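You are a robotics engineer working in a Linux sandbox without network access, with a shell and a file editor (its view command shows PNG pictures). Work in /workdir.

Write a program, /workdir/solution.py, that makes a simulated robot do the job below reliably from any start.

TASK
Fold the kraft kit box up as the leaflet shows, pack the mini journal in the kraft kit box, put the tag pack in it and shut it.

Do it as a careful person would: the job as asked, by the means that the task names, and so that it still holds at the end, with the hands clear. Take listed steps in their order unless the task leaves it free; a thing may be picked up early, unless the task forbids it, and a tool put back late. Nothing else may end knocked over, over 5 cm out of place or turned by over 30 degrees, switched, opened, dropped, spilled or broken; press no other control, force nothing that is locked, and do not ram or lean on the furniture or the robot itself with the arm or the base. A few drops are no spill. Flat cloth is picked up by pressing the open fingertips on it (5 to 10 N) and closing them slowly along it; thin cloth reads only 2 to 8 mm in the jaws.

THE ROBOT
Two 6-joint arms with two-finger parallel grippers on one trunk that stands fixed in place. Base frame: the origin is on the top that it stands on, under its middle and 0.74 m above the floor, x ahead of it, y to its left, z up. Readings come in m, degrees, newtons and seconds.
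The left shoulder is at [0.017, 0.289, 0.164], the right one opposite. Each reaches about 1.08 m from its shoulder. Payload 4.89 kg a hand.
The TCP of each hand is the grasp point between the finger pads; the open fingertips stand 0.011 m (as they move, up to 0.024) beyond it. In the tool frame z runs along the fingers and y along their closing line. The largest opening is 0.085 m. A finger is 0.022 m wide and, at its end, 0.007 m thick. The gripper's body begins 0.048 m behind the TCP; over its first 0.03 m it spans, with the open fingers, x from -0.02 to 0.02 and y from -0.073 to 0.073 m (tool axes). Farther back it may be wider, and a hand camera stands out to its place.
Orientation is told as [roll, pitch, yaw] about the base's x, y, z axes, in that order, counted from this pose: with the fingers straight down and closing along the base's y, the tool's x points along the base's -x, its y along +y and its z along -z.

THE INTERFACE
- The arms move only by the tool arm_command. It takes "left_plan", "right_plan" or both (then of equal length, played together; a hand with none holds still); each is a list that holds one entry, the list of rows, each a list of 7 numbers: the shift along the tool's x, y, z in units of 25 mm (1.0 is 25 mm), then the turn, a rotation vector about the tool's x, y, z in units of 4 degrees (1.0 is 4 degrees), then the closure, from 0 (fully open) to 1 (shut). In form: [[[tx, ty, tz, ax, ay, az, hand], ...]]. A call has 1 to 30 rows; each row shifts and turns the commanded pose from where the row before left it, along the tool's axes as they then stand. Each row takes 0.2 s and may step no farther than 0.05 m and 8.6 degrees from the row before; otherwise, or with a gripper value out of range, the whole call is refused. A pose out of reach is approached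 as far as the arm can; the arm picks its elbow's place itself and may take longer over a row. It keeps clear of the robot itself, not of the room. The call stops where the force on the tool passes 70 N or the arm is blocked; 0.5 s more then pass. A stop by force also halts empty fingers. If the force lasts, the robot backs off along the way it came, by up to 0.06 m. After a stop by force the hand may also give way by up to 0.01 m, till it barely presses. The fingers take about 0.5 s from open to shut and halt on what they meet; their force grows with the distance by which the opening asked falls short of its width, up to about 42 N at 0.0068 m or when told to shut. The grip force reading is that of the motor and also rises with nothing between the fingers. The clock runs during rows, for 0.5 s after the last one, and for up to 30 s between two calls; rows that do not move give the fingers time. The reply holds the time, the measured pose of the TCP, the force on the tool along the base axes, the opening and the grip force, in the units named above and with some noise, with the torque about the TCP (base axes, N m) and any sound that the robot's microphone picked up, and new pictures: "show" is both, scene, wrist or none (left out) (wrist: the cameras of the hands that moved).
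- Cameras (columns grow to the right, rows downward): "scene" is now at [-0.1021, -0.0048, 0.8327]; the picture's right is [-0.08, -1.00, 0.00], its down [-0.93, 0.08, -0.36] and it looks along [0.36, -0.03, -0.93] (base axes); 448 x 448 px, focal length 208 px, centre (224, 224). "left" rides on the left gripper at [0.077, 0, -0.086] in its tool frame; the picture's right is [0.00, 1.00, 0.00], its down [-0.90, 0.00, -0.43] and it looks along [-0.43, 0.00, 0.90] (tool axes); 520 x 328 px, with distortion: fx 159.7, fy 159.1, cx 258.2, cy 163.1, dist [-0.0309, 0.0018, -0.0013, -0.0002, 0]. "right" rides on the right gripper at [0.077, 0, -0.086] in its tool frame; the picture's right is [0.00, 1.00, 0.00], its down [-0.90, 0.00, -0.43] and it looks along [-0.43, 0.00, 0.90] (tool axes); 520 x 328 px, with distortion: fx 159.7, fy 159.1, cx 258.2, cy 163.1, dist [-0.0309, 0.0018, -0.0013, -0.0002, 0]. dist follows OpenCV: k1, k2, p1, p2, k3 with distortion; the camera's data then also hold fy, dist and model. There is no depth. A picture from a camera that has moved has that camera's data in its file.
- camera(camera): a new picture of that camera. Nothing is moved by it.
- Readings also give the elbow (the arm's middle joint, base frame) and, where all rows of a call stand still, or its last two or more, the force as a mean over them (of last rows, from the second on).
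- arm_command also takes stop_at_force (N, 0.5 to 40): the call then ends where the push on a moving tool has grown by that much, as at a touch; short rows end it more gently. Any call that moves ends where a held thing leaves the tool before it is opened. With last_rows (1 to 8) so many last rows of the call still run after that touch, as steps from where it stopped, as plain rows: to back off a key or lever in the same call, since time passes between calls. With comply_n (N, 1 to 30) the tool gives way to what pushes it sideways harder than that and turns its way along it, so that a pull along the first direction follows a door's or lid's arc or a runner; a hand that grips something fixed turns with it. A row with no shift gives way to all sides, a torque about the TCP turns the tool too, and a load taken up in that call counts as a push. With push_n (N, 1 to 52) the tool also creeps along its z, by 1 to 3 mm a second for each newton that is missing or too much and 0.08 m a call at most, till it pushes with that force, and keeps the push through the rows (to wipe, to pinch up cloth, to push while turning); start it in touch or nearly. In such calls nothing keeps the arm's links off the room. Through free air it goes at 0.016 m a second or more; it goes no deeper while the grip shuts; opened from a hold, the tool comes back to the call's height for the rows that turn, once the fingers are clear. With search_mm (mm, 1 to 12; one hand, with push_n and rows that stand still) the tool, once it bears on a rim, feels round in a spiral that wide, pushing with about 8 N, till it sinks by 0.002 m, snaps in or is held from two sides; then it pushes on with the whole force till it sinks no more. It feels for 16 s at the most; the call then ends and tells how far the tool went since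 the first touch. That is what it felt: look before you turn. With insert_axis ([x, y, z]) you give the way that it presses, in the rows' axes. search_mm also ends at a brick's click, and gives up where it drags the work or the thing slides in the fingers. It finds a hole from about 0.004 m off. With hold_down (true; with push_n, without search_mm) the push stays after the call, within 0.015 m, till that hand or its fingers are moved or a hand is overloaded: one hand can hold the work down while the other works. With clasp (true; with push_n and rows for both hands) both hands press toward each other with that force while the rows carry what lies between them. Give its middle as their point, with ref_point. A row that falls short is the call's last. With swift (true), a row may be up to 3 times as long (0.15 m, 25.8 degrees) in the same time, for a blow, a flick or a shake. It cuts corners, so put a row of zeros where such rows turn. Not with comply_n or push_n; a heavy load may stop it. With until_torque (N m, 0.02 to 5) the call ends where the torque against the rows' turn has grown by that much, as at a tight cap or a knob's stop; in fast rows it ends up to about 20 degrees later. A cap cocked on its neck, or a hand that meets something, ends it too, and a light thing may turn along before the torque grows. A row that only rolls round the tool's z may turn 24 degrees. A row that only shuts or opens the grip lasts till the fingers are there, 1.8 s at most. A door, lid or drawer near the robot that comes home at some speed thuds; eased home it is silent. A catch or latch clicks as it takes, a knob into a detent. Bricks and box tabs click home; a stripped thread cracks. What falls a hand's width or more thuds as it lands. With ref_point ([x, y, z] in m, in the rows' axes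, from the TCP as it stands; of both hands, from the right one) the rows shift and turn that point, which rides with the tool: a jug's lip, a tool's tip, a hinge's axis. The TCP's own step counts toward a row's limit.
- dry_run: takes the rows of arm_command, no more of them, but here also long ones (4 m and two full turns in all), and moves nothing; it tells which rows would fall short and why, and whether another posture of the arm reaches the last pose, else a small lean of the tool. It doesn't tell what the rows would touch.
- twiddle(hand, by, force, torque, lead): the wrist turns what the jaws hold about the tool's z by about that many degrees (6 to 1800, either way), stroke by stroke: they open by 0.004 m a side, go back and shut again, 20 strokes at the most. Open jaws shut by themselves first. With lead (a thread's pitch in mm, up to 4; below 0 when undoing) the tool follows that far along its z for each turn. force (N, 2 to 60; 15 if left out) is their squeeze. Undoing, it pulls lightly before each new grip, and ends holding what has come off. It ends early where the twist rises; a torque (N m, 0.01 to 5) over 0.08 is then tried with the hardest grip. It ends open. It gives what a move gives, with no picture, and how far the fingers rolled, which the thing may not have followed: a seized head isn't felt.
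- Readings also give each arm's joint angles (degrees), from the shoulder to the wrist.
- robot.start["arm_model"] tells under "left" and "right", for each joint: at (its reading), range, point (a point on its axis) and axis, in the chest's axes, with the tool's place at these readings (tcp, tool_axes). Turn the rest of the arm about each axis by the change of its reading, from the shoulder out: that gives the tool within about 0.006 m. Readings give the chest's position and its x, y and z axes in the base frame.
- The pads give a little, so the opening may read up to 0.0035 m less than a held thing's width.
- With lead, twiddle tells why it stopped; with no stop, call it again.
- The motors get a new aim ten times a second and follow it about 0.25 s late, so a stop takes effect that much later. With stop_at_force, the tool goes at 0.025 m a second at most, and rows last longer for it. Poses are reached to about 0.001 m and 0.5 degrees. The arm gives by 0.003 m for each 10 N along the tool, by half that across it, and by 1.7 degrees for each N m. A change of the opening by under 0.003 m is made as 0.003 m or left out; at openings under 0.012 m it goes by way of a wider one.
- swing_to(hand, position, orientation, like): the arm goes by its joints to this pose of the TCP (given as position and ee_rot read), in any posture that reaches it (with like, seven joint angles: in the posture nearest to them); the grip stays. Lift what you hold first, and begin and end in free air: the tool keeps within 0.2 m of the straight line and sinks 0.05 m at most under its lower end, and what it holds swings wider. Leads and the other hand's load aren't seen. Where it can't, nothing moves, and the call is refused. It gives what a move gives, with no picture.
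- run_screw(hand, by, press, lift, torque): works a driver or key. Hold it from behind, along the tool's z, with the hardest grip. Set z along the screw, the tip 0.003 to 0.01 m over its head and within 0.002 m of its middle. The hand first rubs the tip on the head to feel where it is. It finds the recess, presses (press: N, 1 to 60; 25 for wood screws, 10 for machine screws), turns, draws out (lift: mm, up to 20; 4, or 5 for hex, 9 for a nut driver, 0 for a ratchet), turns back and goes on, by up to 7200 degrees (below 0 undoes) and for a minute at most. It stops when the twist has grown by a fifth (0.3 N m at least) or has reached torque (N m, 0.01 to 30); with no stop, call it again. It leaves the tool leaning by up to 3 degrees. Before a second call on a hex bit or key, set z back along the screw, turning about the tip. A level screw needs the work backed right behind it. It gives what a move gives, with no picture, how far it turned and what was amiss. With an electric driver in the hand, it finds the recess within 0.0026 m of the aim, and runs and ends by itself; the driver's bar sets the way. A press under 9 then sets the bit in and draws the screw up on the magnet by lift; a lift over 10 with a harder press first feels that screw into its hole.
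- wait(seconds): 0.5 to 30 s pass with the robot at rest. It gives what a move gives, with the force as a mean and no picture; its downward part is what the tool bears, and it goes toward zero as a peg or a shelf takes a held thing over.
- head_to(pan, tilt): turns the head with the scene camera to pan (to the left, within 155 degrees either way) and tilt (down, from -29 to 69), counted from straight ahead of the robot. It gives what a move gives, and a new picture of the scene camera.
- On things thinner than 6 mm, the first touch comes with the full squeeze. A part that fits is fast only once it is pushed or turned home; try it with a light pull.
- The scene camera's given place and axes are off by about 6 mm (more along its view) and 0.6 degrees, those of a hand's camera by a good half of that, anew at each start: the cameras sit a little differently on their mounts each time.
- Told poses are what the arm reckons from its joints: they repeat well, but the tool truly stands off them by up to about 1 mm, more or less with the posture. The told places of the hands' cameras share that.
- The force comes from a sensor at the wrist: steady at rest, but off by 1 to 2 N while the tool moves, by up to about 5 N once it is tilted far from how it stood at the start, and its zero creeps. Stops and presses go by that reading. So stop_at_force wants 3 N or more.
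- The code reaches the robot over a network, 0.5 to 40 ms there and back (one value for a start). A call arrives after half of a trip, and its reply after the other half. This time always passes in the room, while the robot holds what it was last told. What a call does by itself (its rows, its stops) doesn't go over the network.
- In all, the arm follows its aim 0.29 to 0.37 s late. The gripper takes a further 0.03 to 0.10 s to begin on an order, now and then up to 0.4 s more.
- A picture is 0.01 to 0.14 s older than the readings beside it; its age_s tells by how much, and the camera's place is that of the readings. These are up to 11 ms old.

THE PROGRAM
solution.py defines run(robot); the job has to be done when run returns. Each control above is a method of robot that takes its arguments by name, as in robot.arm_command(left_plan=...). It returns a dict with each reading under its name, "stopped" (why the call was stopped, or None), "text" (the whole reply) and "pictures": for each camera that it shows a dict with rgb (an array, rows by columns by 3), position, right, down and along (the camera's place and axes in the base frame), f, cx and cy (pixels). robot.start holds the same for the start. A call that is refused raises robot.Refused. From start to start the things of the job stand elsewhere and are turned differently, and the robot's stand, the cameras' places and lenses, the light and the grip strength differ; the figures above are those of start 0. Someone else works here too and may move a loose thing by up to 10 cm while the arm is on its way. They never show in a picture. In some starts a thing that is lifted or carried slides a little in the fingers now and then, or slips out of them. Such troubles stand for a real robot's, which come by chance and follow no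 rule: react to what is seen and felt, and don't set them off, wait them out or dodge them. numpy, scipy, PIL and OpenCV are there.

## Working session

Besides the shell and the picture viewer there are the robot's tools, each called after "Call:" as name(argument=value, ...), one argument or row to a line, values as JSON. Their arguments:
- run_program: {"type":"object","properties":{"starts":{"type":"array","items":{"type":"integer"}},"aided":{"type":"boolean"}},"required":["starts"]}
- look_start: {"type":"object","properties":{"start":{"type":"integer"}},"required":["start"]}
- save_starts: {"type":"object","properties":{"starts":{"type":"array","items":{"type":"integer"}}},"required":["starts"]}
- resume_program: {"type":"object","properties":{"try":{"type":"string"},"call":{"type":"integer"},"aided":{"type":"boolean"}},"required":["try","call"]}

Start 0 reads:
t: 0.0
left_position: [0.5488, 0.1173, 0.2829]
left_ee_rot: [0.0, 0.0, 0.0]
left_wrist_force: [0.0, 0.0, 0.0]
left_wrist_torque: [0.0, 0.0, 0.0]
left_width: 0.0852
left_grasp_force: 0.1
left_joint angles: [18.3, 9.6, 0.0, 88.9, 98.6, 90.0, 18.3]
left_elbow: [0.125, 0.3909, 0.5829]
right_position: [0.3558, -0.671, 0.3241]
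right_ee_rot: [0.0, 0.0, 0.0]
right_wrist_force: [0.0, 0.0, 0.0]
right_wrist_torque: [0.0, 0.0, 0.0]
right_width: 0.0852
right_grasp_force: 0.1
right_joint angles: [-60.5, -17.5, 0.0, 108.0, 90.4, 90.0, -60.5]
right_elbow: [0.003, -0.3051, 0.569]
chest position: [0.0, 0.0, 0.1639]
chest axes: [[1.0, -0.0002, 0.0], [0.0002, 1.0, 0.0], [0.0, 0.0, 1.0]]
head pan, tilt: [-4.7, 68.8]
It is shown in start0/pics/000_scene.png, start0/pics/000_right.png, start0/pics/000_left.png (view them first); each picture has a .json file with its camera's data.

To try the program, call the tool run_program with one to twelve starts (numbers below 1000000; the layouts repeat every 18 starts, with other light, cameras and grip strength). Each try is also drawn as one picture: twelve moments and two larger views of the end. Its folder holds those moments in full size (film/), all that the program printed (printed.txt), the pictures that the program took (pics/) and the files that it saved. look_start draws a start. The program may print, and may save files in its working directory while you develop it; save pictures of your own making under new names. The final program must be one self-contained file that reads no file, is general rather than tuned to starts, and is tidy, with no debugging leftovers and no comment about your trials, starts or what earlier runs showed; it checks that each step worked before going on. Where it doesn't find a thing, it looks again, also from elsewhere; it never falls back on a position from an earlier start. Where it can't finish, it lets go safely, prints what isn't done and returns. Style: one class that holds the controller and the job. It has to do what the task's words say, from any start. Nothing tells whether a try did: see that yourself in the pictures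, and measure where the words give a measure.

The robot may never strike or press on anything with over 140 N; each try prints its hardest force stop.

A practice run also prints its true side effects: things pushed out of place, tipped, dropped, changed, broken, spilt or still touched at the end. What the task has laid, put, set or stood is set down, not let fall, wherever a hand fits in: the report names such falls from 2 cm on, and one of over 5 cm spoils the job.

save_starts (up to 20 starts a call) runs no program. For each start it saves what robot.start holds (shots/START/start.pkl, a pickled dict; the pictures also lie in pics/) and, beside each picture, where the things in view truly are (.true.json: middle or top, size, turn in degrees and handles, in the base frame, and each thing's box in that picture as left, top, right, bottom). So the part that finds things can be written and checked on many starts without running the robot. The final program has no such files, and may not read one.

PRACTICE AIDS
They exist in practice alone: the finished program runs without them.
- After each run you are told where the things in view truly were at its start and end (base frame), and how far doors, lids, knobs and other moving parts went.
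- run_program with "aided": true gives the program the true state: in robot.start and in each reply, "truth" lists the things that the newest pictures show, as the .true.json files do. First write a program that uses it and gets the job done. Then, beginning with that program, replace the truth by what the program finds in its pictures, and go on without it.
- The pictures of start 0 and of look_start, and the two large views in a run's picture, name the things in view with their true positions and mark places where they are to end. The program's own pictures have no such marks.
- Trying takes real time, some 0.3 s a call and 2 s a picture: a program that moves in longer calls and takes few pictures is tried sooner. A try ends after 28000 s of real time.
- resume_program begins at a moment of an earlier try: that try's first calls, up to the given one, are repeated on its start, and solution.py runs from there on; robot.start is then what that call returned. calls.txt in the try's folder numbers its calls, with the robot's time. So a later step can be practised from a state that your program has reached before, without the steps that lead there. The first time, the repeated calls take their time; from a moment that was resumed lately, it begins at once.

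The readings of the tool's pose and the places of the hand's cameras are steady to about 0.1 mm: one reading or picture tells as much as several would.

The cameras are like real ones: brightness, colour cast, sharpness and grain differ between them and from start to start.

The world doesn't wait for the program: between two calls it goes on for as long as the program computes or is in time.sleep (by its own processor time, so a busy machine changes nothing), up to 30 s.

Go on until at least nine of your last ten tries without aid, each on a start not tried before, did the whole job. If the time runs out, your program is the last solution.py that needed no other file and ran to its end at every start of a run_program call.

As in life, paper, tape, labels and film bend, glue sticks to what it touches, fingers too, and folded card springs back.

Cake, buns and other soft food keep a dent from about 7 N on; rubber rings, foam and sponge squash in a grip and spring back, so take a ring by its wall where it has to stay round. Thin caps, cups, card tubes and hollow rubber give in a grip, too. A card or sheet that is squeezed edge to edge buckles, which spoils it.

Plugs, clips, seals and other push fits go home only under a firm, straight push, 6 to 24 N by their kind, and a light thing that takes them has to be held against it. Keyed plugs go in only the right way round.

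```bash
cd /workdir; ls -laR . | head -50; cat start0/pics/*.json; nproc; free -g; python3 --version
```

```text
.:
total 16
drwxr-xr-x  4 agent agent 4096 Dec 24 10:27 .
drwxr-xr-x 22 root  root  4096 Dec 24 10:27 ..
drwxr-xr-x  2 agent agent 4096 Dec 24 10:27 pics
drwxr-xr-x  3 agent agent 4096 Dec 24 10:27 start0

./pics:
total 8
drwxr-xr-x 2 agent agent 4096 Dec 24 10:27 .
drwxr-xr-x 4 agent agent 4096 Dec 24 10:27 ..

./start0:
total 12
drwxr-xr-x 3 agent agent 4096 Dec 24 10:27 .
drwxr-xr-x 4 agent agent 4096 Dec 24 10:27 ..
drwxr-xr-x 2 agent agent 4096 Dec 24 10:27 pics

./start0/pics:
total 804
drwxr-xr-x 2 agent agent   4096 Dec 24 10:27 .
drwxr-xr-x 3 agent agent   4096 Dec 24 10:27 ..
-rw-r--r-- 1 agent agent    271 Jan  1  1970 000_left.json
-rw-r--r-- 1 agent agent 217672 Jan  1  1970 000_left.png
-rw-r--r-- 1 agent agent    277 Jan  1  1970 000_right.json
-rw-r--r-- 1 agent agent 238481 Jan  1  1970 000_right.png
-rw-r--r-- 1 agent agent    198 Jan  1  1970 000_scene.json
-rw-r--r-- 1 agent agent 336567 Jan  1  1970 000_scene.png
{"position": [0.4716, 0.1169, 0.369], "right": [-0.0007, 1.0, 0.0014], "down": [0.9028, 0.0, 0.4299], "along": [0.4299, 0.0016, -0.9028], "f": 159.7, "cx": 258.2, "cy": 163.1, "fy": 159.1, "dist": [-0.0309, 0.0018, -0.0013, -0.0002, 0], "model": "radial", "age_s": 0.042}{"position": [0.2789, -0.6712, 0.4101], "right": [-0.0005, 1.0, 0.0019], "down": [0.9033, -0.0003, 0.4291], "along": [0.4291, 0.0018, -0.9033], "f": 159.7, "cx": 258.2, "cy": 163.1, "fy": 159.1, "dist": [-0.0309, 0.0018, -0.0013, -0.0002, 0], "model": "radial", "age_s": 0.024}{"position": [-0.1021, -0.0048, 0.8327], "right": [-0.0827, -0.9966, 0.0], "down": [-0.9288, 0.0771, -0.3624], "along": [0.3611, -0.03, -0.932], "f": 208.2, "cx": 224.0, "cy": 224.0, "age_s":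 0.035}2
               total        used        free      shared  buff/cache   available
Mem:               3           0           3           0           0           3
Swap:              0           0           0
Python 3.13.15
```

View /workdir/start0/pics/000_scene.png

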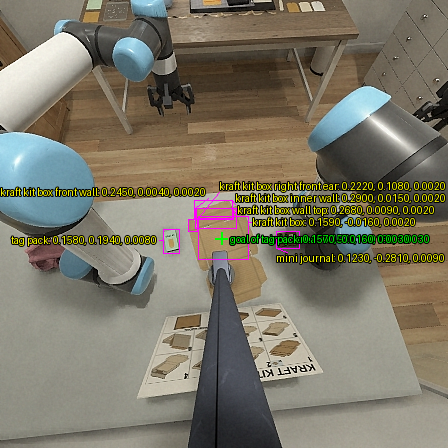

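View /workdir/start0/pics/000_left.png

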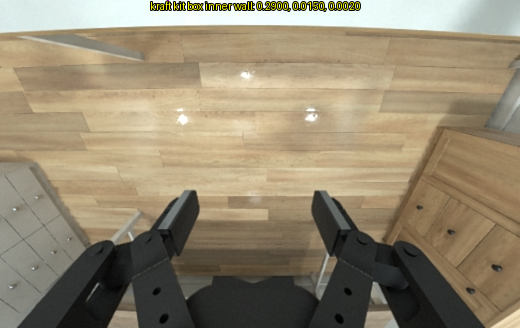

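View /workdir/start0/pics/000_right.png

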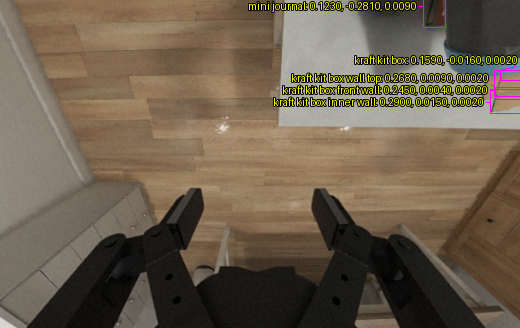

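Call:
save_starts(
  starts=[0,1,2,3,4,5,6,7,8,9,10,11,12,13,14,15,16,17],
)

```text
shots/0: start.pkl, pics/000_scene.true.json, pics/000_right.true.json, pics/000_left.true.json
shots/1: start.pkl, pics/000_scene.true.json, pics/000_right.true.json, pics/000_left.true.json
shots/2: start.pkl, pics/000_scene.true.json, pics/000_right.true.json, pics/000_left.true.json
shots/3: start.pkl, pics/000_scene.true.json, pics/000_right.true.json, pics/000_left.true.json
shots/4: start.pkl, pics/000_scene.true.json, pics/000_right.true.json, pics/000_left.true.json
shots/5: start.pkl, pics/000_scene.true.json, pics/000_right.true.json, pics/000_left.true.json
shots/6: start.pkl, pics/000_scene.true.json, pics/000_right.true.json, pics/000_left.true.json
shots/7: start.pkl, pics/000_scene.true.json, pics/000_right.true.json, pics/000_left.true.json
shots/8: start.pkl, pics/000_scene.true.json, pics/000_right.true.json, pics/000_left.true.json
shots/9: start.pkl, pics/000_scene.true.json, pics/000_right.true.json, pics/000_left.true.json
shots/10: start.pkl, pics/000_scene.true.json, pics/000_right.true.json, pics/000_left.true.json
shots/11: start.pkl, pics/000_scene.true.json, pics/000_right.true.json, pics/000_left.true.json
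shots/12: start.pkl, pics/000_scene.true.json, pics/000_right.true.json, pics/000_left.true.json
shots/13: start.pkl, pics/000_scene.true.json, pics/000_right.true.json, pics/000_left.true.json
shots/14: start.pkl, pics/000_scene.true.json, pics/000_right.true.json, pics/000_left.true.json
shots/15: start.pkl, pics/000_scene.true.json, pics/000_right.true.json, pics/000_left.true.json
shots/16: start.pkl, pics/000_scene.true.json, pics/000_right.true.json, pics/000_left.true.json
shots/17: start.pkl, pics/000_scene.true.json, pics/000_right.true.json, pics/000_left.true.json
```

Call:
look_start(
  start=1,
)

```text
t: 0.0
left_position: [0.5583, 0.0555, 0.3384]
left_ee_rot: [0.0, 0.1, 0.0]
left_wrist_force: [0.0, 0.0, 0.0]
left_wrist_torque: [0.0, 0.0, 0.0]
left_width: 0.0853
left_grasp_force: 0.0
left_joint angles: [23.6, 15.1, 0.0, 73.9, 89.0, 90.0, 23.6]
left_elbow: [0.1592, 0.3692, 0.574]
right_position: [0.3467, -0.7272, 0.272]
right_ee_rot: [0.0, 0.0, 0.0]
right_wrist_force: [0.0, 0.0, 0.0]
right_wrist_torque: [0.0, 0.0, 0.0]
right_width: 0.0853
right_grasp_force: 0.0
right_joint angles: [-65.6, -12.0, 0.0, 111.6, 99.7, 90.0, -65.6]
right_elbow: [0.0298, -0.337, 0.58]
chest position: [0.0, -0.0, 0.164]
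chest axes: [[1.0, 0.0, 0.0], [0.0, 1.0, 0.0], [0.0, 0.0, 1.0]]
head pan, tilt: [-9.1, 68.0]
pictures: runs/002_start1/pics/000_scene.png, runs/002_start1/pics/000_right.png, runs/002_start1/pics/000_left.png
```

```bash
cd /workdir; cat shots/0/pics/000_scene.true.json | python3 -m json.tool --compact; echo; python3 -c "
import pickle
s=pickle.load(open('shots/0/start.pkl','rb'))
for k,v in s.items():
    if k=='pictures':
        for c,p in v.items(): print(c,{a:(b if a!='rgb' else b.shape) for a,b in p.items()})
    else: print(k,':',v)
"; ls shots/0/pics; pip list 2>/dev/null
```

```text
{"time_s":0.0,"things":[{"name":"kraft kit box","centre":[0.159,-0.016,0.002],"size":[0.173,0.138,0.003],"yaw":103.0,"tilt":0,"foot_top_z":[0.0,0.003],"box":[198,216,248,259]},{"name":"mini journal","centre":[0.123,-0.281,0.009],"size":[0.057,0.082,0.017],"yaw":-177.0,"tilt":0,"foot_top_z":[0.0,0.017],"box":[276,231,299,248]},{"name":"kraft kit box inside","top":[0.157,-0.016,0.003],"size":[0.146,0.101],"yaw":103.0},{"name":"tag pack","centre":[0.158,0.194,0.008],"size":[0.05,0.085,0.016],"yaw":100.0,"tilt":0,"foot_top_z":[0.0,0.017],"box":[163,229,179,253]},{"name":"kraft kit box inner wall","centre":[0.29,0.015,0.002],"handles":[[0.3,0.017,0.002]],"moves":"turns","axis":[0.23,-0.97,0.0],"pivot":[0.271,0.01,0.002],"now":0.0,"shut_open":[90.0,0.0],"box":[194,200,232,218]},{"name":"kraft kit box wall top","centre":[0.268,0.009,0.002],"moves":"turns","axis":[0.23,-0.97,0.0],"pivot":[0.264,0.009,0.002],"now":-0.0,"shut_open":[90.0,0.0],"box":[196,208,233,219]},{"name":"kraft kit box front wall","centre":[0.245,0.004,0.002],"moves":"turns","axis":[0.23,-0.97,0.0],"pivot":[0.226,0.0,0.002],"now":-0.0,"shut_open":[90.0,0.0],"box":[195,208,236,228]},{"name":"kraft kit box right front ear","centre":[0.222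,0.108,0.002],"handles":[[0.241,0.108,0.002]],"moves":"turns","axis":[0.23,-0.97,0.0],"pivot":[0.199,0.103,0.002],"now":0.0,"shut_open":[90.0,0.0],"box":[188,219,197,231]}]}

stopped : None
text : t: 0.0
left_position: [0.5488, 0.1173, 0.2829]
left_ee_rot: [0.0, 0.0, 0.0]
left_wrist_force: [0.0, 0.0, 0.0]
left_wrist_torque: [0.0, 0.0, 0.0]
left_width: 0.0852
left_grasp_force: 0.1
left_joint angles: [18.3, 9.6, 0.0, 88.9, 98.6, 90.0, 18.3]
left_elbow: [0.125, 0.3909, 0.5829]
right_position: [0.3558, -0.671, 0.3241]
right_ee_rot: [0.0, 0.0, 0.0]
right_wrist_force: [0.0, 0.0, 0.0]
right_wrist_torque: [0.0, 0.0, 0.0]
right_width: 0.0852
right_grasp_force: 0.1
right_joint angles: [-60.5, -17.5, 0.0, 108.0, 90.4, 90.0, -60.5]
right_elbow: [0.003, -0.3051, 0.569]
chest position: [0.0, 0.0, 0.1639]
chest axes: [[1.0, -0.0002, 0.0], [0.0002, 1.0, 0.0], [0.0, 0.0, 1.0]]
head pan, tilt: [-4.7, 68.8]
t : 0.0
left_position : [0.5488, 0.1173, 0.2829]
left_ee_rot : [0.0, 0.0, 0.0]
left_wrist_force : [0.0, 0.0, 0.0]
left_wrist_torque : [0.0, 0.0, 0.0]
left_width : 0.0852
left_grasp_force : 0.1
left_joint angles : [18.3, 9.6, 0.0, 88.9, 98.6, 90.0, 18.3]
left_elbow : [0.125, 0.3909, 0.5829]
right_position : [0.3558, -0.671, 0.3241]
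right_ee_rot : [0.0, 0.0, 0.0]
right_wrist_force : [0.0, 0.0, 0.0]
right_wrist_torque : [0.0, 0.0, 0.0]
right_width : 0.0852
right_grasp_force : 0.1
right_joint angles : [-60.5, -17.5, 0.0, 108.0, 90.4, 90.0, -60.5]
right_elbow : [0.003, -0.3051, 0.569]
chest position : [0.0, 0.0, 0.1639]
chest axes : [[1.0, -0.0002, 0.0], [0.0002, 1.0, 0.0], [0.0, 0.0, 1.0]]
head pan, tilt : [-4.7, 68.8]
scene {'position': array([-0.1021, -0.0048,  0.8327]), 'right': array([-0.0827, -0.9966,  0.    ]), 'down': array([-0.9288,  0.0771, -0.3624]), 'along': array([ 0.3611, -0.03  , -0.932 ]), 'f': 208.2, 'cx': 224.0, 'cy': 224.0, 'age_s': 0.035, 'rgb': (448, 448, 3)}
right {'position': array([ 0.2789, -0.6712,  0.4101]), 'right': array([-5.0e-04,  1.0e+00,  1.9e-03]), 'down': array([ 9.033e-01, -3.000e-04,  4.291e-01]), 'along': array([ 0.4291,  0.0018, -0.9033]), 'f': 159.7, 'cx': 258.2, 'cy': 163.1, 'fy': 159.1, 'dist': array([-0.0309,  0.0018, -0.0013, -0.0002,  0.    ]), 'model': 'radial', 'age_s': 0.024, 'rgb': (328, 520, 3)}
left {'position': array([0.4716, 0.1169, 0.369 ]), 'right': array([-7.0e-04,  1.0e+00,  1.4e-03]), 'down': array([0.9028, 0.    , 0.4299]), 'along': array([ 0.4299,  0.0016, -0.9028]), 'f': 159.7, 'cx': 258.2, 'cy': 163.1, 'fy': 159.1, 'dist': array([-0.0309,  0.0018, -0.0013, -0.0002,  0.    ]), 'model': 'radial', 'age_s': 0.042, 'rgb': (328, 520, 3)}
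arm_model : {'left': {'at': [18.28, 9.64, 0.0, 88.88, 98.57, 89.99, 18.29], 'range': [[-170.0, 170.0], [-95.0, 112.0], [0.0, 0.0], [2.0, 164.0], [-66.0, 273.0], [-170.0, 170.0], [-175.0, 175.0]], 'point': [[0.06, 0.42, 0.0], [0.0167, 0.289, 0.0], [0.0167, 0.289, 0.0], [0.1254, 0.391, 0.419], [0.4935, 0.2694, 0.3609], [0.4537, 0.1488, 0.3609], [0.5487, 0.1174, 0.261]], 'axis': [[0.0, 0.0, -1.0], [0.3137, 0.9495, 0.0], [0.0, 0.0, 0.0], [0.3137, 0.9495, 0.0], [-0.3137, -0.9495, 0.0], [0.9495, -0.3137, 0.0007], [-0.0006, 0.0004, 1.0]], 'slides': [False, False, False, False, False, False, False], 'tcp': [0.5488, 0.1173, 0.1189], 'tool_axes': [[-1.0, -0.0001, -0.0006], [-0.0001, 1.0, -0.0004], [0.0006, -0.0004, -1.0]]}, 'right': {'at': [-60.51, -17.52, 0.0, 107.96, 90.44, 90.02, -60.5], 'range': [[-170.0, 170.0], [-95.0, 112.0], [0.0, 0.0], [2.0, 164.0], [-66.0, 273.0], [-170.0, 170.0], [-175.0, 175.0]], 'point': [[0.06, -0.42, 0.0], [0.1801, -0.3521, 0.0], [0.1801, -0.3521, 0.0], [0.0031, -0.3052, 0.4053], [0.1961, -0.6464, 0.4023], [0.3066, -0.5839, 0.4023], [0.3559, -0.6709, 0.3023]], 'axis': [[0.0, 0.0, 1.0], [0.8704, 0.4923, 0.0], [0.0, 0.0, 0.0], [0.8704, 0.4923, 0.0], [-0.8704, -0.4923, 0.0], [-0.4923, 0.8704, 0.0], [-0.0002, -0.0002, -1.0]], 'slides': [False, False, False, False, False, False, False], 'tcp': [0.3558, -0.671, 0.1603], 'tool_axes': [[-1.0, 0.0001, 0.0002], [0.0001, 1.0, -0.0002], [-0.0002, -0.0002, -1.0]]}}
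000_left.json
000_left.png
000_left.true.json
000_right.json
000_right.png
000_right.true.json
000_scene.json
000_scene.png
000_scene.true.json
```

View /workdir/runs/002_start1/pics/000_scene.png

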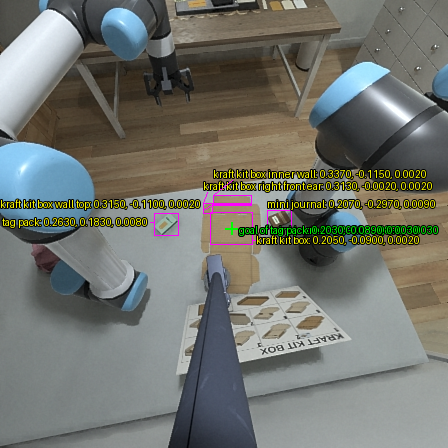

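```bash
cd /workdir; python3 -c "
import pickle, json, numpy as np
from PIL import Image
ims=[]
for i in range(18):
    s=pickle.load(open(f'shots/{i}/start.pkl','rb'))
    t=json.load(open(f'shots/{i}/pics/000_scene.true.json'))
    print(i, s['left_position'], s['right_position'], s['head pan, tilt'], s['chest position'])
    for th in t['things']:
        if 'moves' in th: print('     ',th['name'],th['centre'],th['pivot'],th['axis'],th.get('handles'),th['shut_open'])
        else: print('   ',th['name'],th.get('centre',th.get('top')),th['size'],th['yaw'])
    ims.append(s['pictures']['scene']['rgb'][160:420,90:360])
W=np.concatenate([np.concatenate(ims[r*6:(r+1)*6],1) for r in range(3)],0)
Image.fromarray(W).save('all.png')
s=pickle.load(open(f'shots/0/start.pkl','rb'))
Image.fromarray(s['pictures']['scene']['rgb'][170:420,110:350]).resize((960,1000),Image.BICUBIC).save('z.png')
"
```

```text
0 [0.5488, 0.1173, 0.2829] [0.3558, -0.671, 0.3241] [-4.7, 68.8] [0.0, 0.0, 0.1639]
    kraft kit box [0.159, -0.016, 0.002] [0.173, 0.138, 0.003] 103.0
    mini journal [0.123, -0.281, 0.009] [0.057, 0.082, 0.017] -177.0
    kraft kit box inside [0.157, -0.016, 0.003] [0.146, 0.101] 103.0
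    tag pack [0.158, 0.194, 0.008] [0.05, 0.085, 0.016] 100.0
      kraft kit box inner wall [0.29, 0.015, 0.002] [0.271, 0.01, 0.002] [0.23, -0.97, 0.0] [[0.3, 0.017, 0.002]] [90.0, 0.0]
      kraft kit box wall top [0.268, 0.009, 0.002] [0.264, 0.009, 0.002] [0.23, -0.97, 0.0] None [90.0, 0.0]
      kraft kit box front wall [0.245, 0.004, 0.002] [0.226, 0.0, 0.002] [0.23, -0.97, 0.0] None [90.0, 0.0]
      kraft kit box right front ear [0.222, 0.108, 0.002] [0.199, 0.103, 0.002] [0.23, -0.97, 0.0] [[0.241, 0.108, 0.002]] [90.0, 0.0]
1 [0.5583, 0.0555, 0.3384] [0.3467, -0.7272, 0.272] [-9.1, 68.0] [0.0, -0.0, 0.164]
    kraft kit box [0.205, -0.09, 0.002] [0.173, 0.138, 0.003] 79.0
    mini journal [0.207, -0.297, 0.009] [0.057, 0.082, 0.017] 15.0
    kraft kit box inside [0.203, -0.089, 0.003] [0.146, 0.101] 79.0
    tag pack [0.263, 0.183, 0.008] [0.05, 0.085, 0.016] 38.0
      kraft kit box right front ear [0.313, -0.002, 0.002] [0.289, 0.003, 0.002] [-0.19, -0.98, 0.0] [[0.33, -0.01, 0.002]] [90.0, 0.0]
      kraft kit box inner wall [0.337, -0.115, 0.002] [0.318, -0.111, 0.002] [-0.19, -0.98, 0.0] [[0.348, -0.117, 0.002]] [90.0, 0.0]
      kraft kit box wall top [0.315, -0.11, 0.002] [0.311, -0.11, 0.002] [-0.19, -0.98, 0.0] None [90.0, 0.0]
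2 [0.5466, 0.1256, 0.3283] [0.5981, -0.2922, 0.2781] [-12.8, 68.8] [0.0001, -0.0, 0.164]
    kraft kit box [0.195, 0.011, 0.002] [0.173, 0.138, 0.003] 102.0
    mini journal [0.194, -0.279, 0.009] [0.057, 0.082, 0.017] 28.0
    kraft kit box inside [0.194, 0.011, 0.003] [0.146, 0.101] 102.0
    tag pack [0.209, 0.187, 0.008] [0.05, 0.085, 0.016] -54.0
      kraft kit box inner wall [0.326, 0.04, 0.002] [0.308, 0.036, 0.002] [0.21, -0.98, 0.0] [[0.337, 0.042, 0.002]] [90.0, 0.0]
      kraft kit box wall top [0.305, 0.035, 0.002] [0.301, 0.034, 0.002] [0.21, -0.98, 0.0] None [90.0, 0.0]
      kraft kit box front wall [0.282, 0.03, 0.002] [0.263, 0.026, 0.002] [0.21, -0.98, 0.0] None [90.0, 0.0]
      kraft kit box right front ear [0.261, 0.134, 0.002] [0.237, 0.129, 0.002] [0.21, -0.98, 0.0] [[0.279, 0.134, 0.002]] [90.0, 0.0]
3 [0.5256, 0.1952, 0.3163] [0.6523, -0.2739, 0.2532] [-8.8, 69.8] [0.0001, 0.0001, 0.164]
    kraft kit box [0.17, 0.016, 0.002] [0.173, 0.138, 0.003] 104.0
    mini journal [0.142, -0.239, 0.009] [0.057, 0.082, 0.017] 120.0
    kraft kit box inside [0.168, 0.015, 0.003] [0.146, 0.101] 104.0
    tag pack [0.228, 0.21, 0.008] [0.05, 0.085, 0.016] -49.0
      kraft kit box inner wall [0.3, 0.048, 0.002] [0.281, 0.044, 0.002] [0.24, -0.97, 0.0] [[0.31, 0.051, 0.002]] [90.0, 0.0]
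      kraft kit box wall top [0.278, 0.043, 0.002] [0.274, 0.042, 0.002] [0.24, -0.97, 0.0] None [90.0, 0.0]
      kraft kit box right front ear [0.231, 0.14, 0.002] [0.207, 0.135, 0.002] [0.24, -0.97, 0.0] [[0.25, 0.141, 0.002]] [90.0, 0.0]
      kraft kit box front wall [0.256, 0.037, 0.002] [0.237, 0.033, 0.002] [0.24, -0.97, 0.0] None [90.0, 0.0]
4 [0.6474, 0.0732, 0.2869] [0.3683, -0.6813, 0.2381] [-3.7, 65.9] [-0.0, 0.0001, 0.164]
    kraft kit box [0.199, -0.034, 0.002] [0.173, 0.138, 0.003] 126.0
    mini journal [0.116, -0.285, 0.009] [0.057, 0.082, 0.017] -95.0
    kraft kit box inside [0.198, -0.035, 0.003] [0.146, 0.101] 126.0
    tag pack [0.19, 0.202, 0.008] [0.05, 0.085, 0.016] 126.0
      kraft kit box inner wall [0.307, 0.045, 0.002] [0.292, 0.034, 0.002] [0.59, -0.81, 0.0] [[0.316, 0.052, 0.002]] [90.0, 0.0]
      kraft kit box left front ear [0.334, -0.066, 0.002] [0.315, -0.081, 0.002] [0.59, -0.81, 0.0] [[0.344, -0.049, 0.002]] [90.0, 0.0]
5 [0.5578, 0.0593, 0.2766] [0.5111, -0.4112, 0.258] [1.2, 66.1] [-0.0001, -0.0001, 0.1641]
    kraft kit box [0.182, -0.083, 0.002] [0.173, 0.138, 0.003] 81.0
    mini journal [0.188, -0.261, 0.009] [0.057, 0.082, 0.017] -142.0
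    kraft kit box inside [0.18, -0.083, 0.003] [0.146, 0.101] 81.0
    tag pack [0.16, 0.242, 0.008] [0.05, 0.085, 0.016] -107.0
      kraft kit box right front ear [0.288, 0.007, 0.002] [0.264, 0.012, 0.002] [-0.16, -0.99, 0.0] [[0.305, 0.0, 0.002]] [90.0, 0.0]
      kraft kit box inner wall [0.314, -0.105, 0.002] [0.295, -0.102, 0.002] [-0.16, -0.99, 0.0] [[0.325, -0.106, 0.002]] [90.0, 0.0]
      kraft kit box wall top [0.292, -0.101, 0.002] [0.289, -0.1, 0.002] [-0.16, -0.99, 0.0] None [90.0, 0.0]
      kraft kit box left front ear [0.254, -0.202, 0.002] [0.23, -0.199, 0.002] [-0.16, -0.99, 0.0] [[0.273, -0.197, 0.002]] [90.0, 0.0]
      kraft kit box front wall [0.27, -0.097, 0.002] [0.25, -0.094, 0.002] [-0.16, -0.99, 0.0] None [90.0, 0.0]
6 [0.6083, 0.3524, 0.2329] [0.6071, -0.1798, 0.2528] [-6.2, 64.6] [-0.0001, -0.0001, 0.164]
    kraft kit box [0.154, 0.056, 0.002] [0.173, 0.138, 0.003] 87.0
    mini journal [0.196, -0.229, 0.009] [0.057, 0.082, 0.017] -4.0
    kraft kit box inside [0.153, 0.056, 0.003] [0.146, 0.101] 87.0
    tag pack [0.223, 0.228, 0.008] [0.05, 0.085, 0.016] 120.0
7 [0.5057, 0.2436, 0.3248] [0.5058, -0.2426, 0.3187] [6.3, 69.1] [0.0001, -0.0001, 0.1639]
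    kraft kit box [0.22, 0.011, 0.002] [0.173, 0.138, 0.003] 118.0
    mini journal [0.211, -0.243, 0.009] [0.057, 0.082, 0.017] 47.0
    kraft kit box inside [0.218, 0.01, 0.003] [0.146, 0.101] 118.0
    tag pack [0.138, 0.236, 0.008] [0.05, 0.085, 0.016] 101.0
      kraft kit box inner wall [0.338, 0.073, 0.002] [0.321, 0.064, 0.002] [0.47, -0.89, 0.0] [[0.348, 0.079, 0.002]] [90.0, 0.0]
      kraft kit box left front ear [0.349, -0.041, 0.002] [0.327, -0.053, 0.002] [0.47, -0.89, 0.0] [[0.361, -0.025, 0.002]] [90.0, 0.0]
      kraft kit box wall top [0.319, 0.063, 0.002] [0.315, 0.061, 0.002] [0.47, -0.89, 0.0] None [90.0, 0.0]
      kraft kit box right front ear [0.25, 0.147, 0.002] [0.228, 0.136, 0.002] [0.47, -0.89, 0.0] [[0.268, 0.151, 0.002]] [90.0, 0.0]
      kraft kit box left side [0.269, -0.083, 0.002] [0.26, -0.066, 0.002] [-0.89, -0.47, 0.0] None [90.0, 0.0]
      kraft kit box front wall [0.298, 0.052, 0.002] [0.281, 0.043, 0.002] [0.47, -0.89, 0.0] None [90.0, 0.0]
8 [0.3738, 0.7151, 0.2857] [0.5843, -0.1096, 0.2536] [15.5, 68.8] [0.0001, -0.0001, 0.164]
    kraft kit box [0.197, 0.049, 0.002] [0.173, 0.138, 0.003] 83.0
    mini journal [0.11, -0.199, 0.009] [0.057, 0.082, 0.017] 78.0
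    kraft kit box inside [0.195, 0.049, 0.003] [0.146, 0.101] 83.0
    tag pack [0.175, 0.305, 0.008] [0.05, 0.085, 0.016] -179.0Traceback (most recent call last):
  File "<string>", line 11, in <module>
    else: print('   ',th['name'],th.get('centre',th.get('top')),th['size'],th['yaw'])
                                                                ~~^^^^^^^^
KeyError: 'size'
```

View /workdir/all.png

```text
The path /workdir/all.png does not exist. Please provide a valid path.
```

View /workdir/z.png

```text
The path /workdir/z.png does not exist. Please provide a valid path.
```

```bash
cd /workdir; python3 -c "
import pickle, json, numpy as np
from PIL import Image
ims=[]
for i in range(18):
    s=pickle.load(open(f'shots/{i}/start.pkl','rb'))
    t=json.load(open(f'shots/{i}/pics/000_scene.true.json'))
    if i>=8: print(i, s['left_position'], s['right_position'], s['head pan, tilt'], s['chest position'])
    for th in t['things']:
        if i<8: continue
        if 'moves' in th: pass #print('     ',th['name'],th['centre'],th['pivot'],th['axis'],th.get('handles'),th['shut_open'])
        elif 'size' in th: print('   ',th['name'],th.get('centre',th.get('top')),th['size'],th['yaw'])
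        else: print(th)
    ims.append(s['pictures']['scene']['rgb'][160:420,90:360])
W=np.concatenate([np.concatenate(ims[r*6:(r+1)*6],1) for r in range(3)],0)
Image.fromarray(W).save('all.png')
s=pickle.load(open(f'shots/0/start.pkl','rb'))
Image.fromarray(s['pictures']['scene']['rgb'][170:420,110:350]).resize((960,1000),Image.BICUBIC).save('z.png')
"
```

```text
8 [0.3738, 0.7151, 0.2857] [0.5843, -0.1096, 0.2536] [15.5, 68.8] [0.0001, -0.0001, 0.164]
    kraft kit box [0.197, 0.049, 0.002] [0.173, 0.138, 0.003] 83.0
    mini journal [0.11, -0.199, 0.009] [0.057, 0.082, 0.017] 78.0
    kraft kit box inside [0.195, 0.049, 0.003] [0.146, 0.101] 83.0
    tag pack [0.175, 0.305, 0.008] [0.05, 0.085, 0.016] -179.0
{'name': 'pink t-shirt', 'centre': [0.162, 0.725, 0.023], 'corners': [[0.263, 0.769, 0.009], [0.107, 0.792, 0.002], [0.087, 0.672, 0.008], [0.187, 0.62, 0.003]], 'top_z': 0.07, 'own_corners': [[0.107, 0.773, 0.035], [0.258, 0.775, 0.002], [0.176, 0.629, 0.001], [0.088, 0.756, 0.027]], 'lies_open': 0.25, 'neck': [0.096, 0.77, 0.002], 'box': [49, 170, 100, 213]}
9 [0.4938, 0.2667, 0.3423] [0.5443, -0.1355, 0.3062] [5.4, 68.9] [0.0002, -0.0001, 0.164]
    kraft kit box [0.164, 0.01, 0.002] [0.173, 0.138, 0.003] 67.0
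    mini journal [0.162, -0.212, 0.009] [0.057, 0.082, 0.017] 137.0
    kraft kit box inside [0.162, 0.011, 0.003] [0.146, 0.101] 67.0
    tag pack [0.212, 0.29, 0.008] [0.05, 0.085, 0.016] -68.0
10 [0.5538, 0.0893, 0.2811] [0.6084, -0.3772, 0.247] [-5.4, 68.8] [0.0001, -0.0, 0.1638]
    kraft kit box [0.211, -0.062, 0.002] [0.173, 0.138, 0.003] 70.0
    mini journal [0.134, -0.233, 0.009] [0.057, 0.082, 0.017] 125.0
    kraft kit box inside [0.209, -0.061, 0.003] [0.146, 0.101] 70.0
    tag pack [0.138, 0.195, 0.008] [0.05, 0.085, 0.016] -136.0
11 [0.561, -0.0026, 0.2376] [0.321, -0.7388, 0.2799] [1.5, 71.6] [-0.0002, 0.0001, 0.1641]
    kraft kit box [0.159, -0.093, 0.002] [0.173, 0.138, 0.003] 89.0
    mini journal [0.2, -0.277, 0.009] [0.057, 0.082, 0.017] 4.0
    kraft kit box inside [0.157, -0.093, 0.003] [0.146, 0.101] 89.0
    tag pack [0.154, 0.208, 0.008] [0.05, 0.085, 0.016] 146.0
12 [0.2206, 0.781, 0.3038] [0.5574, -0.0642, 0.2769] [7.5, 66.7] [-0.0001, -0.0, 0.164]
    kraft kit box [0.22, 0.061, 0.002] [0.173, 0.138, 0.003] 54.0
    mini journal [0.111, -0.19, 0.009] [0.057, 0.082, 0.017] 143.0
    kraft kit box inside [0.218, 0.062, 0.003] [0.146, 0.101] 54.0
    tag pack [0.21, 0.351, 0.008] [0.05, 0.085, 0.016] -75.0
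{'name': 'pink t-shirt', 'centre': [0.162, 0.775, 0.023], 'corners': [[0.263, 0.819, 0.009], [0.107, 0.842, 0.002], [0.087, 0.722, 0.008], [0.187, 0.67, 0.003]], 'top_z': 0.07, 'own_corners': [[0.107, 0.823, 0.035], [0.258, 0.825, 0.002], [0.176, 0.679, 0.001], [0.088, 0.806, 0.027]], 'lies_open': 0.25, 'neck': [0.096, 0.82, 0.002], 'box': [58, 204, 102, 238]}
13 [0.5357, 0.166, 0.3229] [0.6422, -0.4509, 0.2634] [-8.5, 63.9] [-0.0002, 0.0, 0.164]
    kraft kit box [0.16, -0.04, 0.002] [0.173, 0.138, 0.003] -103.0
    mini journal [0.092, 0.245, 0.009] [0.057, 0.082, 0.017] -176.0
    kraft kit box inside [0.162, -0.04, 0.003] [0.146, 0.101] -103.0
    tag pack [0.095, -0.228, 0.008] [0.05, 0.085, 0.016] -135.0
    kit box leaflet [0.511, 0.061, 0.133] [0.42, 0.193, 0.265] -78.0
14 [0.3062, 0.7786, 0.2908] [0.3856, 0.0479, 0.314] [11.2, 70.5] [-0.0, -0.0, 0.1641]
    kraft kit box [0.177, 0.122, 0.002] [0.173, 0.138, 0.003] 69.0
    mini journal [0.155, -0.162, 0.009] [0.057, 0.082, 0.017] -60.0
    kraft kit box inside [0.175, 0.122, 0.003] [0.146, 0.101] 69.0
    tag pack [0.179, 0.311, 0.008] [0.05, 0.085, 0.016] -112.0
{'name': 'pink t-shirt', 'centre': [0.162, 0.775, 0.023], 'corners': [[0.263, 0.819, 0.009], [0.107, 0.842, 0.002], [0.087, 0.722, 0.008], [0.187, 0.67, 0.003]], 'top_z': 0.07, 'own_corners': [[0.107, 0.823, 0.035], [0.258, 0.825, 0.002], [0.176, 0.679, 0.001], [0.088, 0.806, 0.027]], 'lies_open': 0.25, 'neck': [0.096, 0.82, 0.002], 'box': [40, 176, 90, 216]}
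15 [0.3064, 0.719, 0.2624] [0.5737, -0.2671, 0.2547] [7.1, 68.8] [-0.0, 0.0001, 0.164]
    kraft kit box [0.249, -0.017, 0.002] [0.173, 0.138, 0.003] 74.0
    mini journal [0.194, -0.2, 0.009] [0.057, 0.082, 0.017] -32.0
    kraft kit box inside [0.247, -0.017, 0.003] [0.146, 0.101] 74.0
    tag pack [0.166, 0.313, 0.008] [0.05, 0.085, 0.016] -47.0
{'name': 'pink t-shirt', 'centre': [0.212, 0.725, 0.023], 'corners': [[0.313, 0.769, 0.009], [0.157, 0.792, 0.002], [0.137, 0.672, 0.008], [0.237, 0.62, 0.003]], 'top_z': 0.07, 'own_corners': [[0.157, 0.773, 0.035], [0.308, 0.775, 0.002], [0.226, 0.629, 0.001], [0.138, 0.756, 0.027]], 'lies_open': 0.25, 'neck': [0.146, 0.77, 0.002], 'box': [83, 200, 121, 223]}
16 [0.485, 0.2814, 0.3002] [0.5321, -0.1775, 0.27] [-5.6, 62.8] [-0.0, 0.0001, 0.164]
    kraft kit box [0.21, 0.071, 0.002] [0.173, 0.138, 0.003] 84.0
    mini journal [0.17, -0.284, 0.009] [0.057, 0.082, 0.017] 128.0
    kraft kit box inside [0.209, 0.071, 0.003] [0.146, 0.101] 84.0
    tag pack [0.189, 0.254, 0.008] [0.05, 0.085, 0.016] 79.0
17 [0.339, 0.7518, 0.2457] [0.3883, 0.0238, 0.3399] [13.2, 67.2] [0.0001, -0.0001, 0.164]
    kraft kit box [0.216, 0.104, 0.002] [0.173, 0.138, 0.003] 97.0
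    mini journal [0.204, -0.131, 0.009] [0.057, 0.082, 0.017] -179.0
    kraft kit box inside [0.215, 0.104, 0.003] [0.146, 0.101] 97.0
    tag pack [0.238, 0.294, 0.008] [0.05, 0.085, 0.016] -111.0
{'name': 'pink t-shirt', 'centre': [0.212, 0.775, 0.023], 'corners': [[0.313, 0.819, 0.009], [0.157, 0.842, 0.002], [0.137, 0.722, 0.008], [0.237, 0.67, 0.003]], 'top_z': 0.07, 'own_corners': [[0.157, 0.823, 0.035], [0.308, 0.825, 0.002], [0.226, 0.679, 0.001], [0.138, 0.806, 0.027]], 'lies_open': 0.25, 'neck': [0.146, 0.82, 0.002], 'box': [37, 173, 88, 214]}
```

View /workdir/all.png

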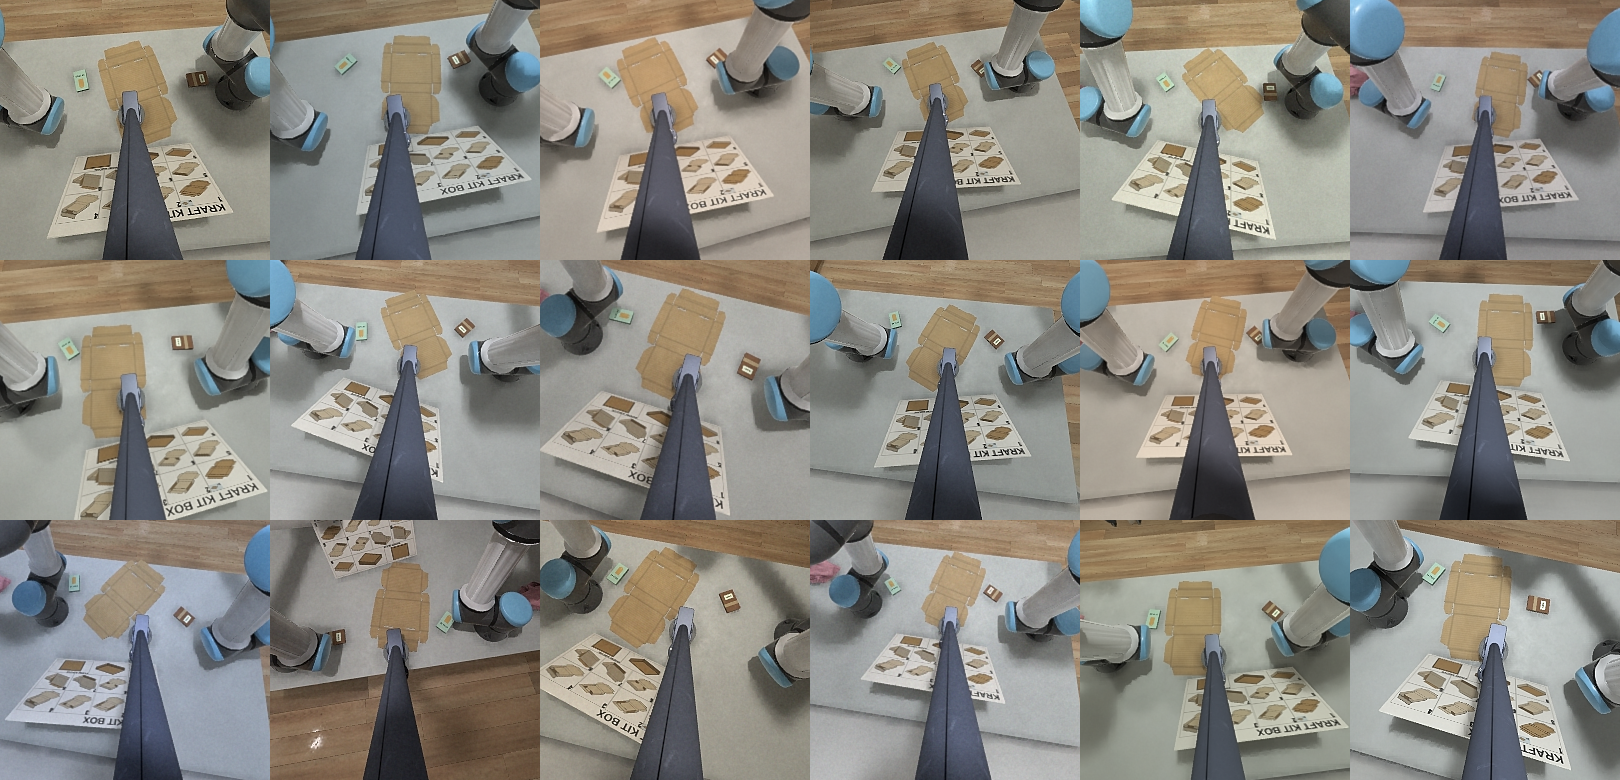

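View /workdir/z.png

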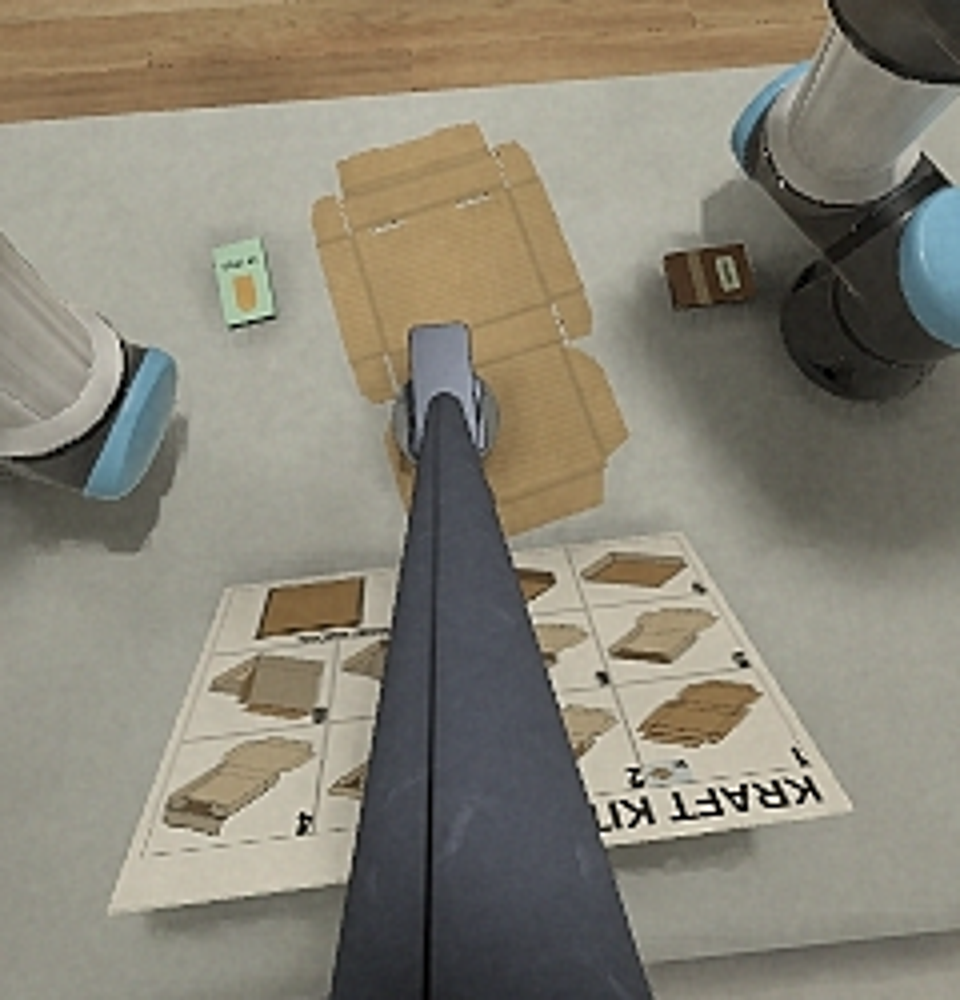

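```bash
cd /workdir; cat shots/13/pics/000_scene.true.json; echo; cat > solution.py <<'EOF'
import numpy as np
from scipy.spatial.transform import Rotation as Rot
R0=np.diag([-1.,1,-1])
def rpy(R): return Rot.from_matrix(R@R0.T).as_euler('xyz',degrees=True).tolist()
def cam_pose(pos,along,down):
    along=np.array(along,float);along/=np.linalg.norm(along)
    down=np.array(down,float);down-=along*(down@along);down/=np.linalg.norm(down)
    right=np.cross(down,along)
    C=np.array([right,down,along]).T
    Ct=np.array([[0,1,0],[-.903,0,-.43],[-.43,0,.903]]).T
    R=Rot.from_matrix(C@Ct.T).as_matrix()
    return np.array(pos)-R@np.array([.077,0,-.086]),R
def run(robot):
    c=np.array([0.511,0.061,0.133]); a=np.radians(12)
    f=np.array([np.cos(a),np.sin(a),0]); l=np.array([-f[1],f[0],0]); z=np.array([0,0,1.])
    t=np.radians(35)
    n=f*np.cos(t)-z*np.sin(t); up=z*np.cos(t)+f*np.sin(t)
    r=robot.swing_to(hand='right',position=[0.3,-0.6,0.35],orientation=[0,0,0])
    for d,u,s in [(0.25,0,0),(0.16,0.05,0.09),(0.16,0.05,-0.09),(0.16,-0.03,-0.09),(0.16,-0.03,0.09)]:
        p,R=cam_pose(c-n*d+up*u+l*s,n,up)
        try:
            r=robot.swing_to(hand='left',position=p.tolist(),orientation=rpy(R))
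            print(r['text'])
            r=robot.camera(camera='left')
        except robot.Refused as e: print('ref',e)
    robot.camera(camera='scene')
    for pos,al,dn in [([0.2,-0.03,0.3],[0,0,-1],[0,-1,0]),([0.25,-0.03,0.2],[0,0,-1],[0,-1,0]),([0.15,-0.04,0.17],[0,0,-1],[0,-1,0])]:
        p,R=cam_pose(pos,al,dn)
        try:
            r=robot.swing_to(hand='left',position=p.tolist(),orientation=rpy(R))
            print(r['text'])
            r=robot.camera(camera='left')
        except robot.Refused as e: print('ref',e)
EOF
```

```text
{"time_s": 0.0, "things": [{"name": "kraft kit box", "centre": [0.16, -0.04, 0.002], "size": [0.173, 0.138, 0.003], "yaw": -103.0, "tilt": 0, "foot_top_z": [0.0, 0.003], "box": [199, 238, 242, 271]}, {"name": "mini journal", "centre": [0.092, 0.245, 0.009], "size": [0.057, 0.082, 0.017], "yaw": -176.0, "tilt": 0, "foot_top_z": [0.0, 0.017], "box": [145, 269, 166, 286]}, {"name": "kraft kit box inside", "top": [0.162, -0.04, 0.003], "size": [0.146, 0.101], "yaw": -103.0}, {"name": "tag pack", "centre": [0.095, -0.228, 0.008], "size": [0.05, 0.085, 0.016], "yaw": -135.0, "tilt": 0, "foot_top_z": [0.0, 0.017], "box": [256, 251, 274, 274]}, {"name": "kit box leaflet", "centre": [0.511, 0.061, 0.133], "size": [0.42, 0.193, 0.265], "yaw": -78.0, "tilt": 0, "foot_top_z": [0.0, 0.265], "box": [128, 132, 237, 219]}, {"name": "kraft kit box left lid wing", "centre": [0.352, 0.013, 0.002], "handles": [[0.363, 0.019, 0.002]], "moves": "turns", "axis": [0.97, -0.23, 0.0], "pivot": [0.347, 0.0, 0.002], "now": 0.0, "shut_open": [90.0, 0.0], "box": [201, 208, 209, 229]}, {"name": "kraft kit box left back ear", "centre": [0.27, 0.042, 0.002], "handles": [[0.284, 0.031, 0.002]], "moves": "turns", "axis": [-0.23, -0.97, 0.0], "pivot": [0.249, 0.049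, 0.002], "now": 0.0, "shut_open": [90.0, 0.0], "box": [196, 229, 204, 238]}, {"name": "kraft kit box lid flap", "centre": [0.404, -0.099, 0.002], "handles": [[0.412, -0.1, 0.002]], "moves": "turns", "axis": [-0.23, -0.97, 0.0], "pivot": [0.389, -0.095, 0.002], "now": 0.0, "shut_open": [90.0, 0.0], "box": [211, 202, 241, 209]}]}
```

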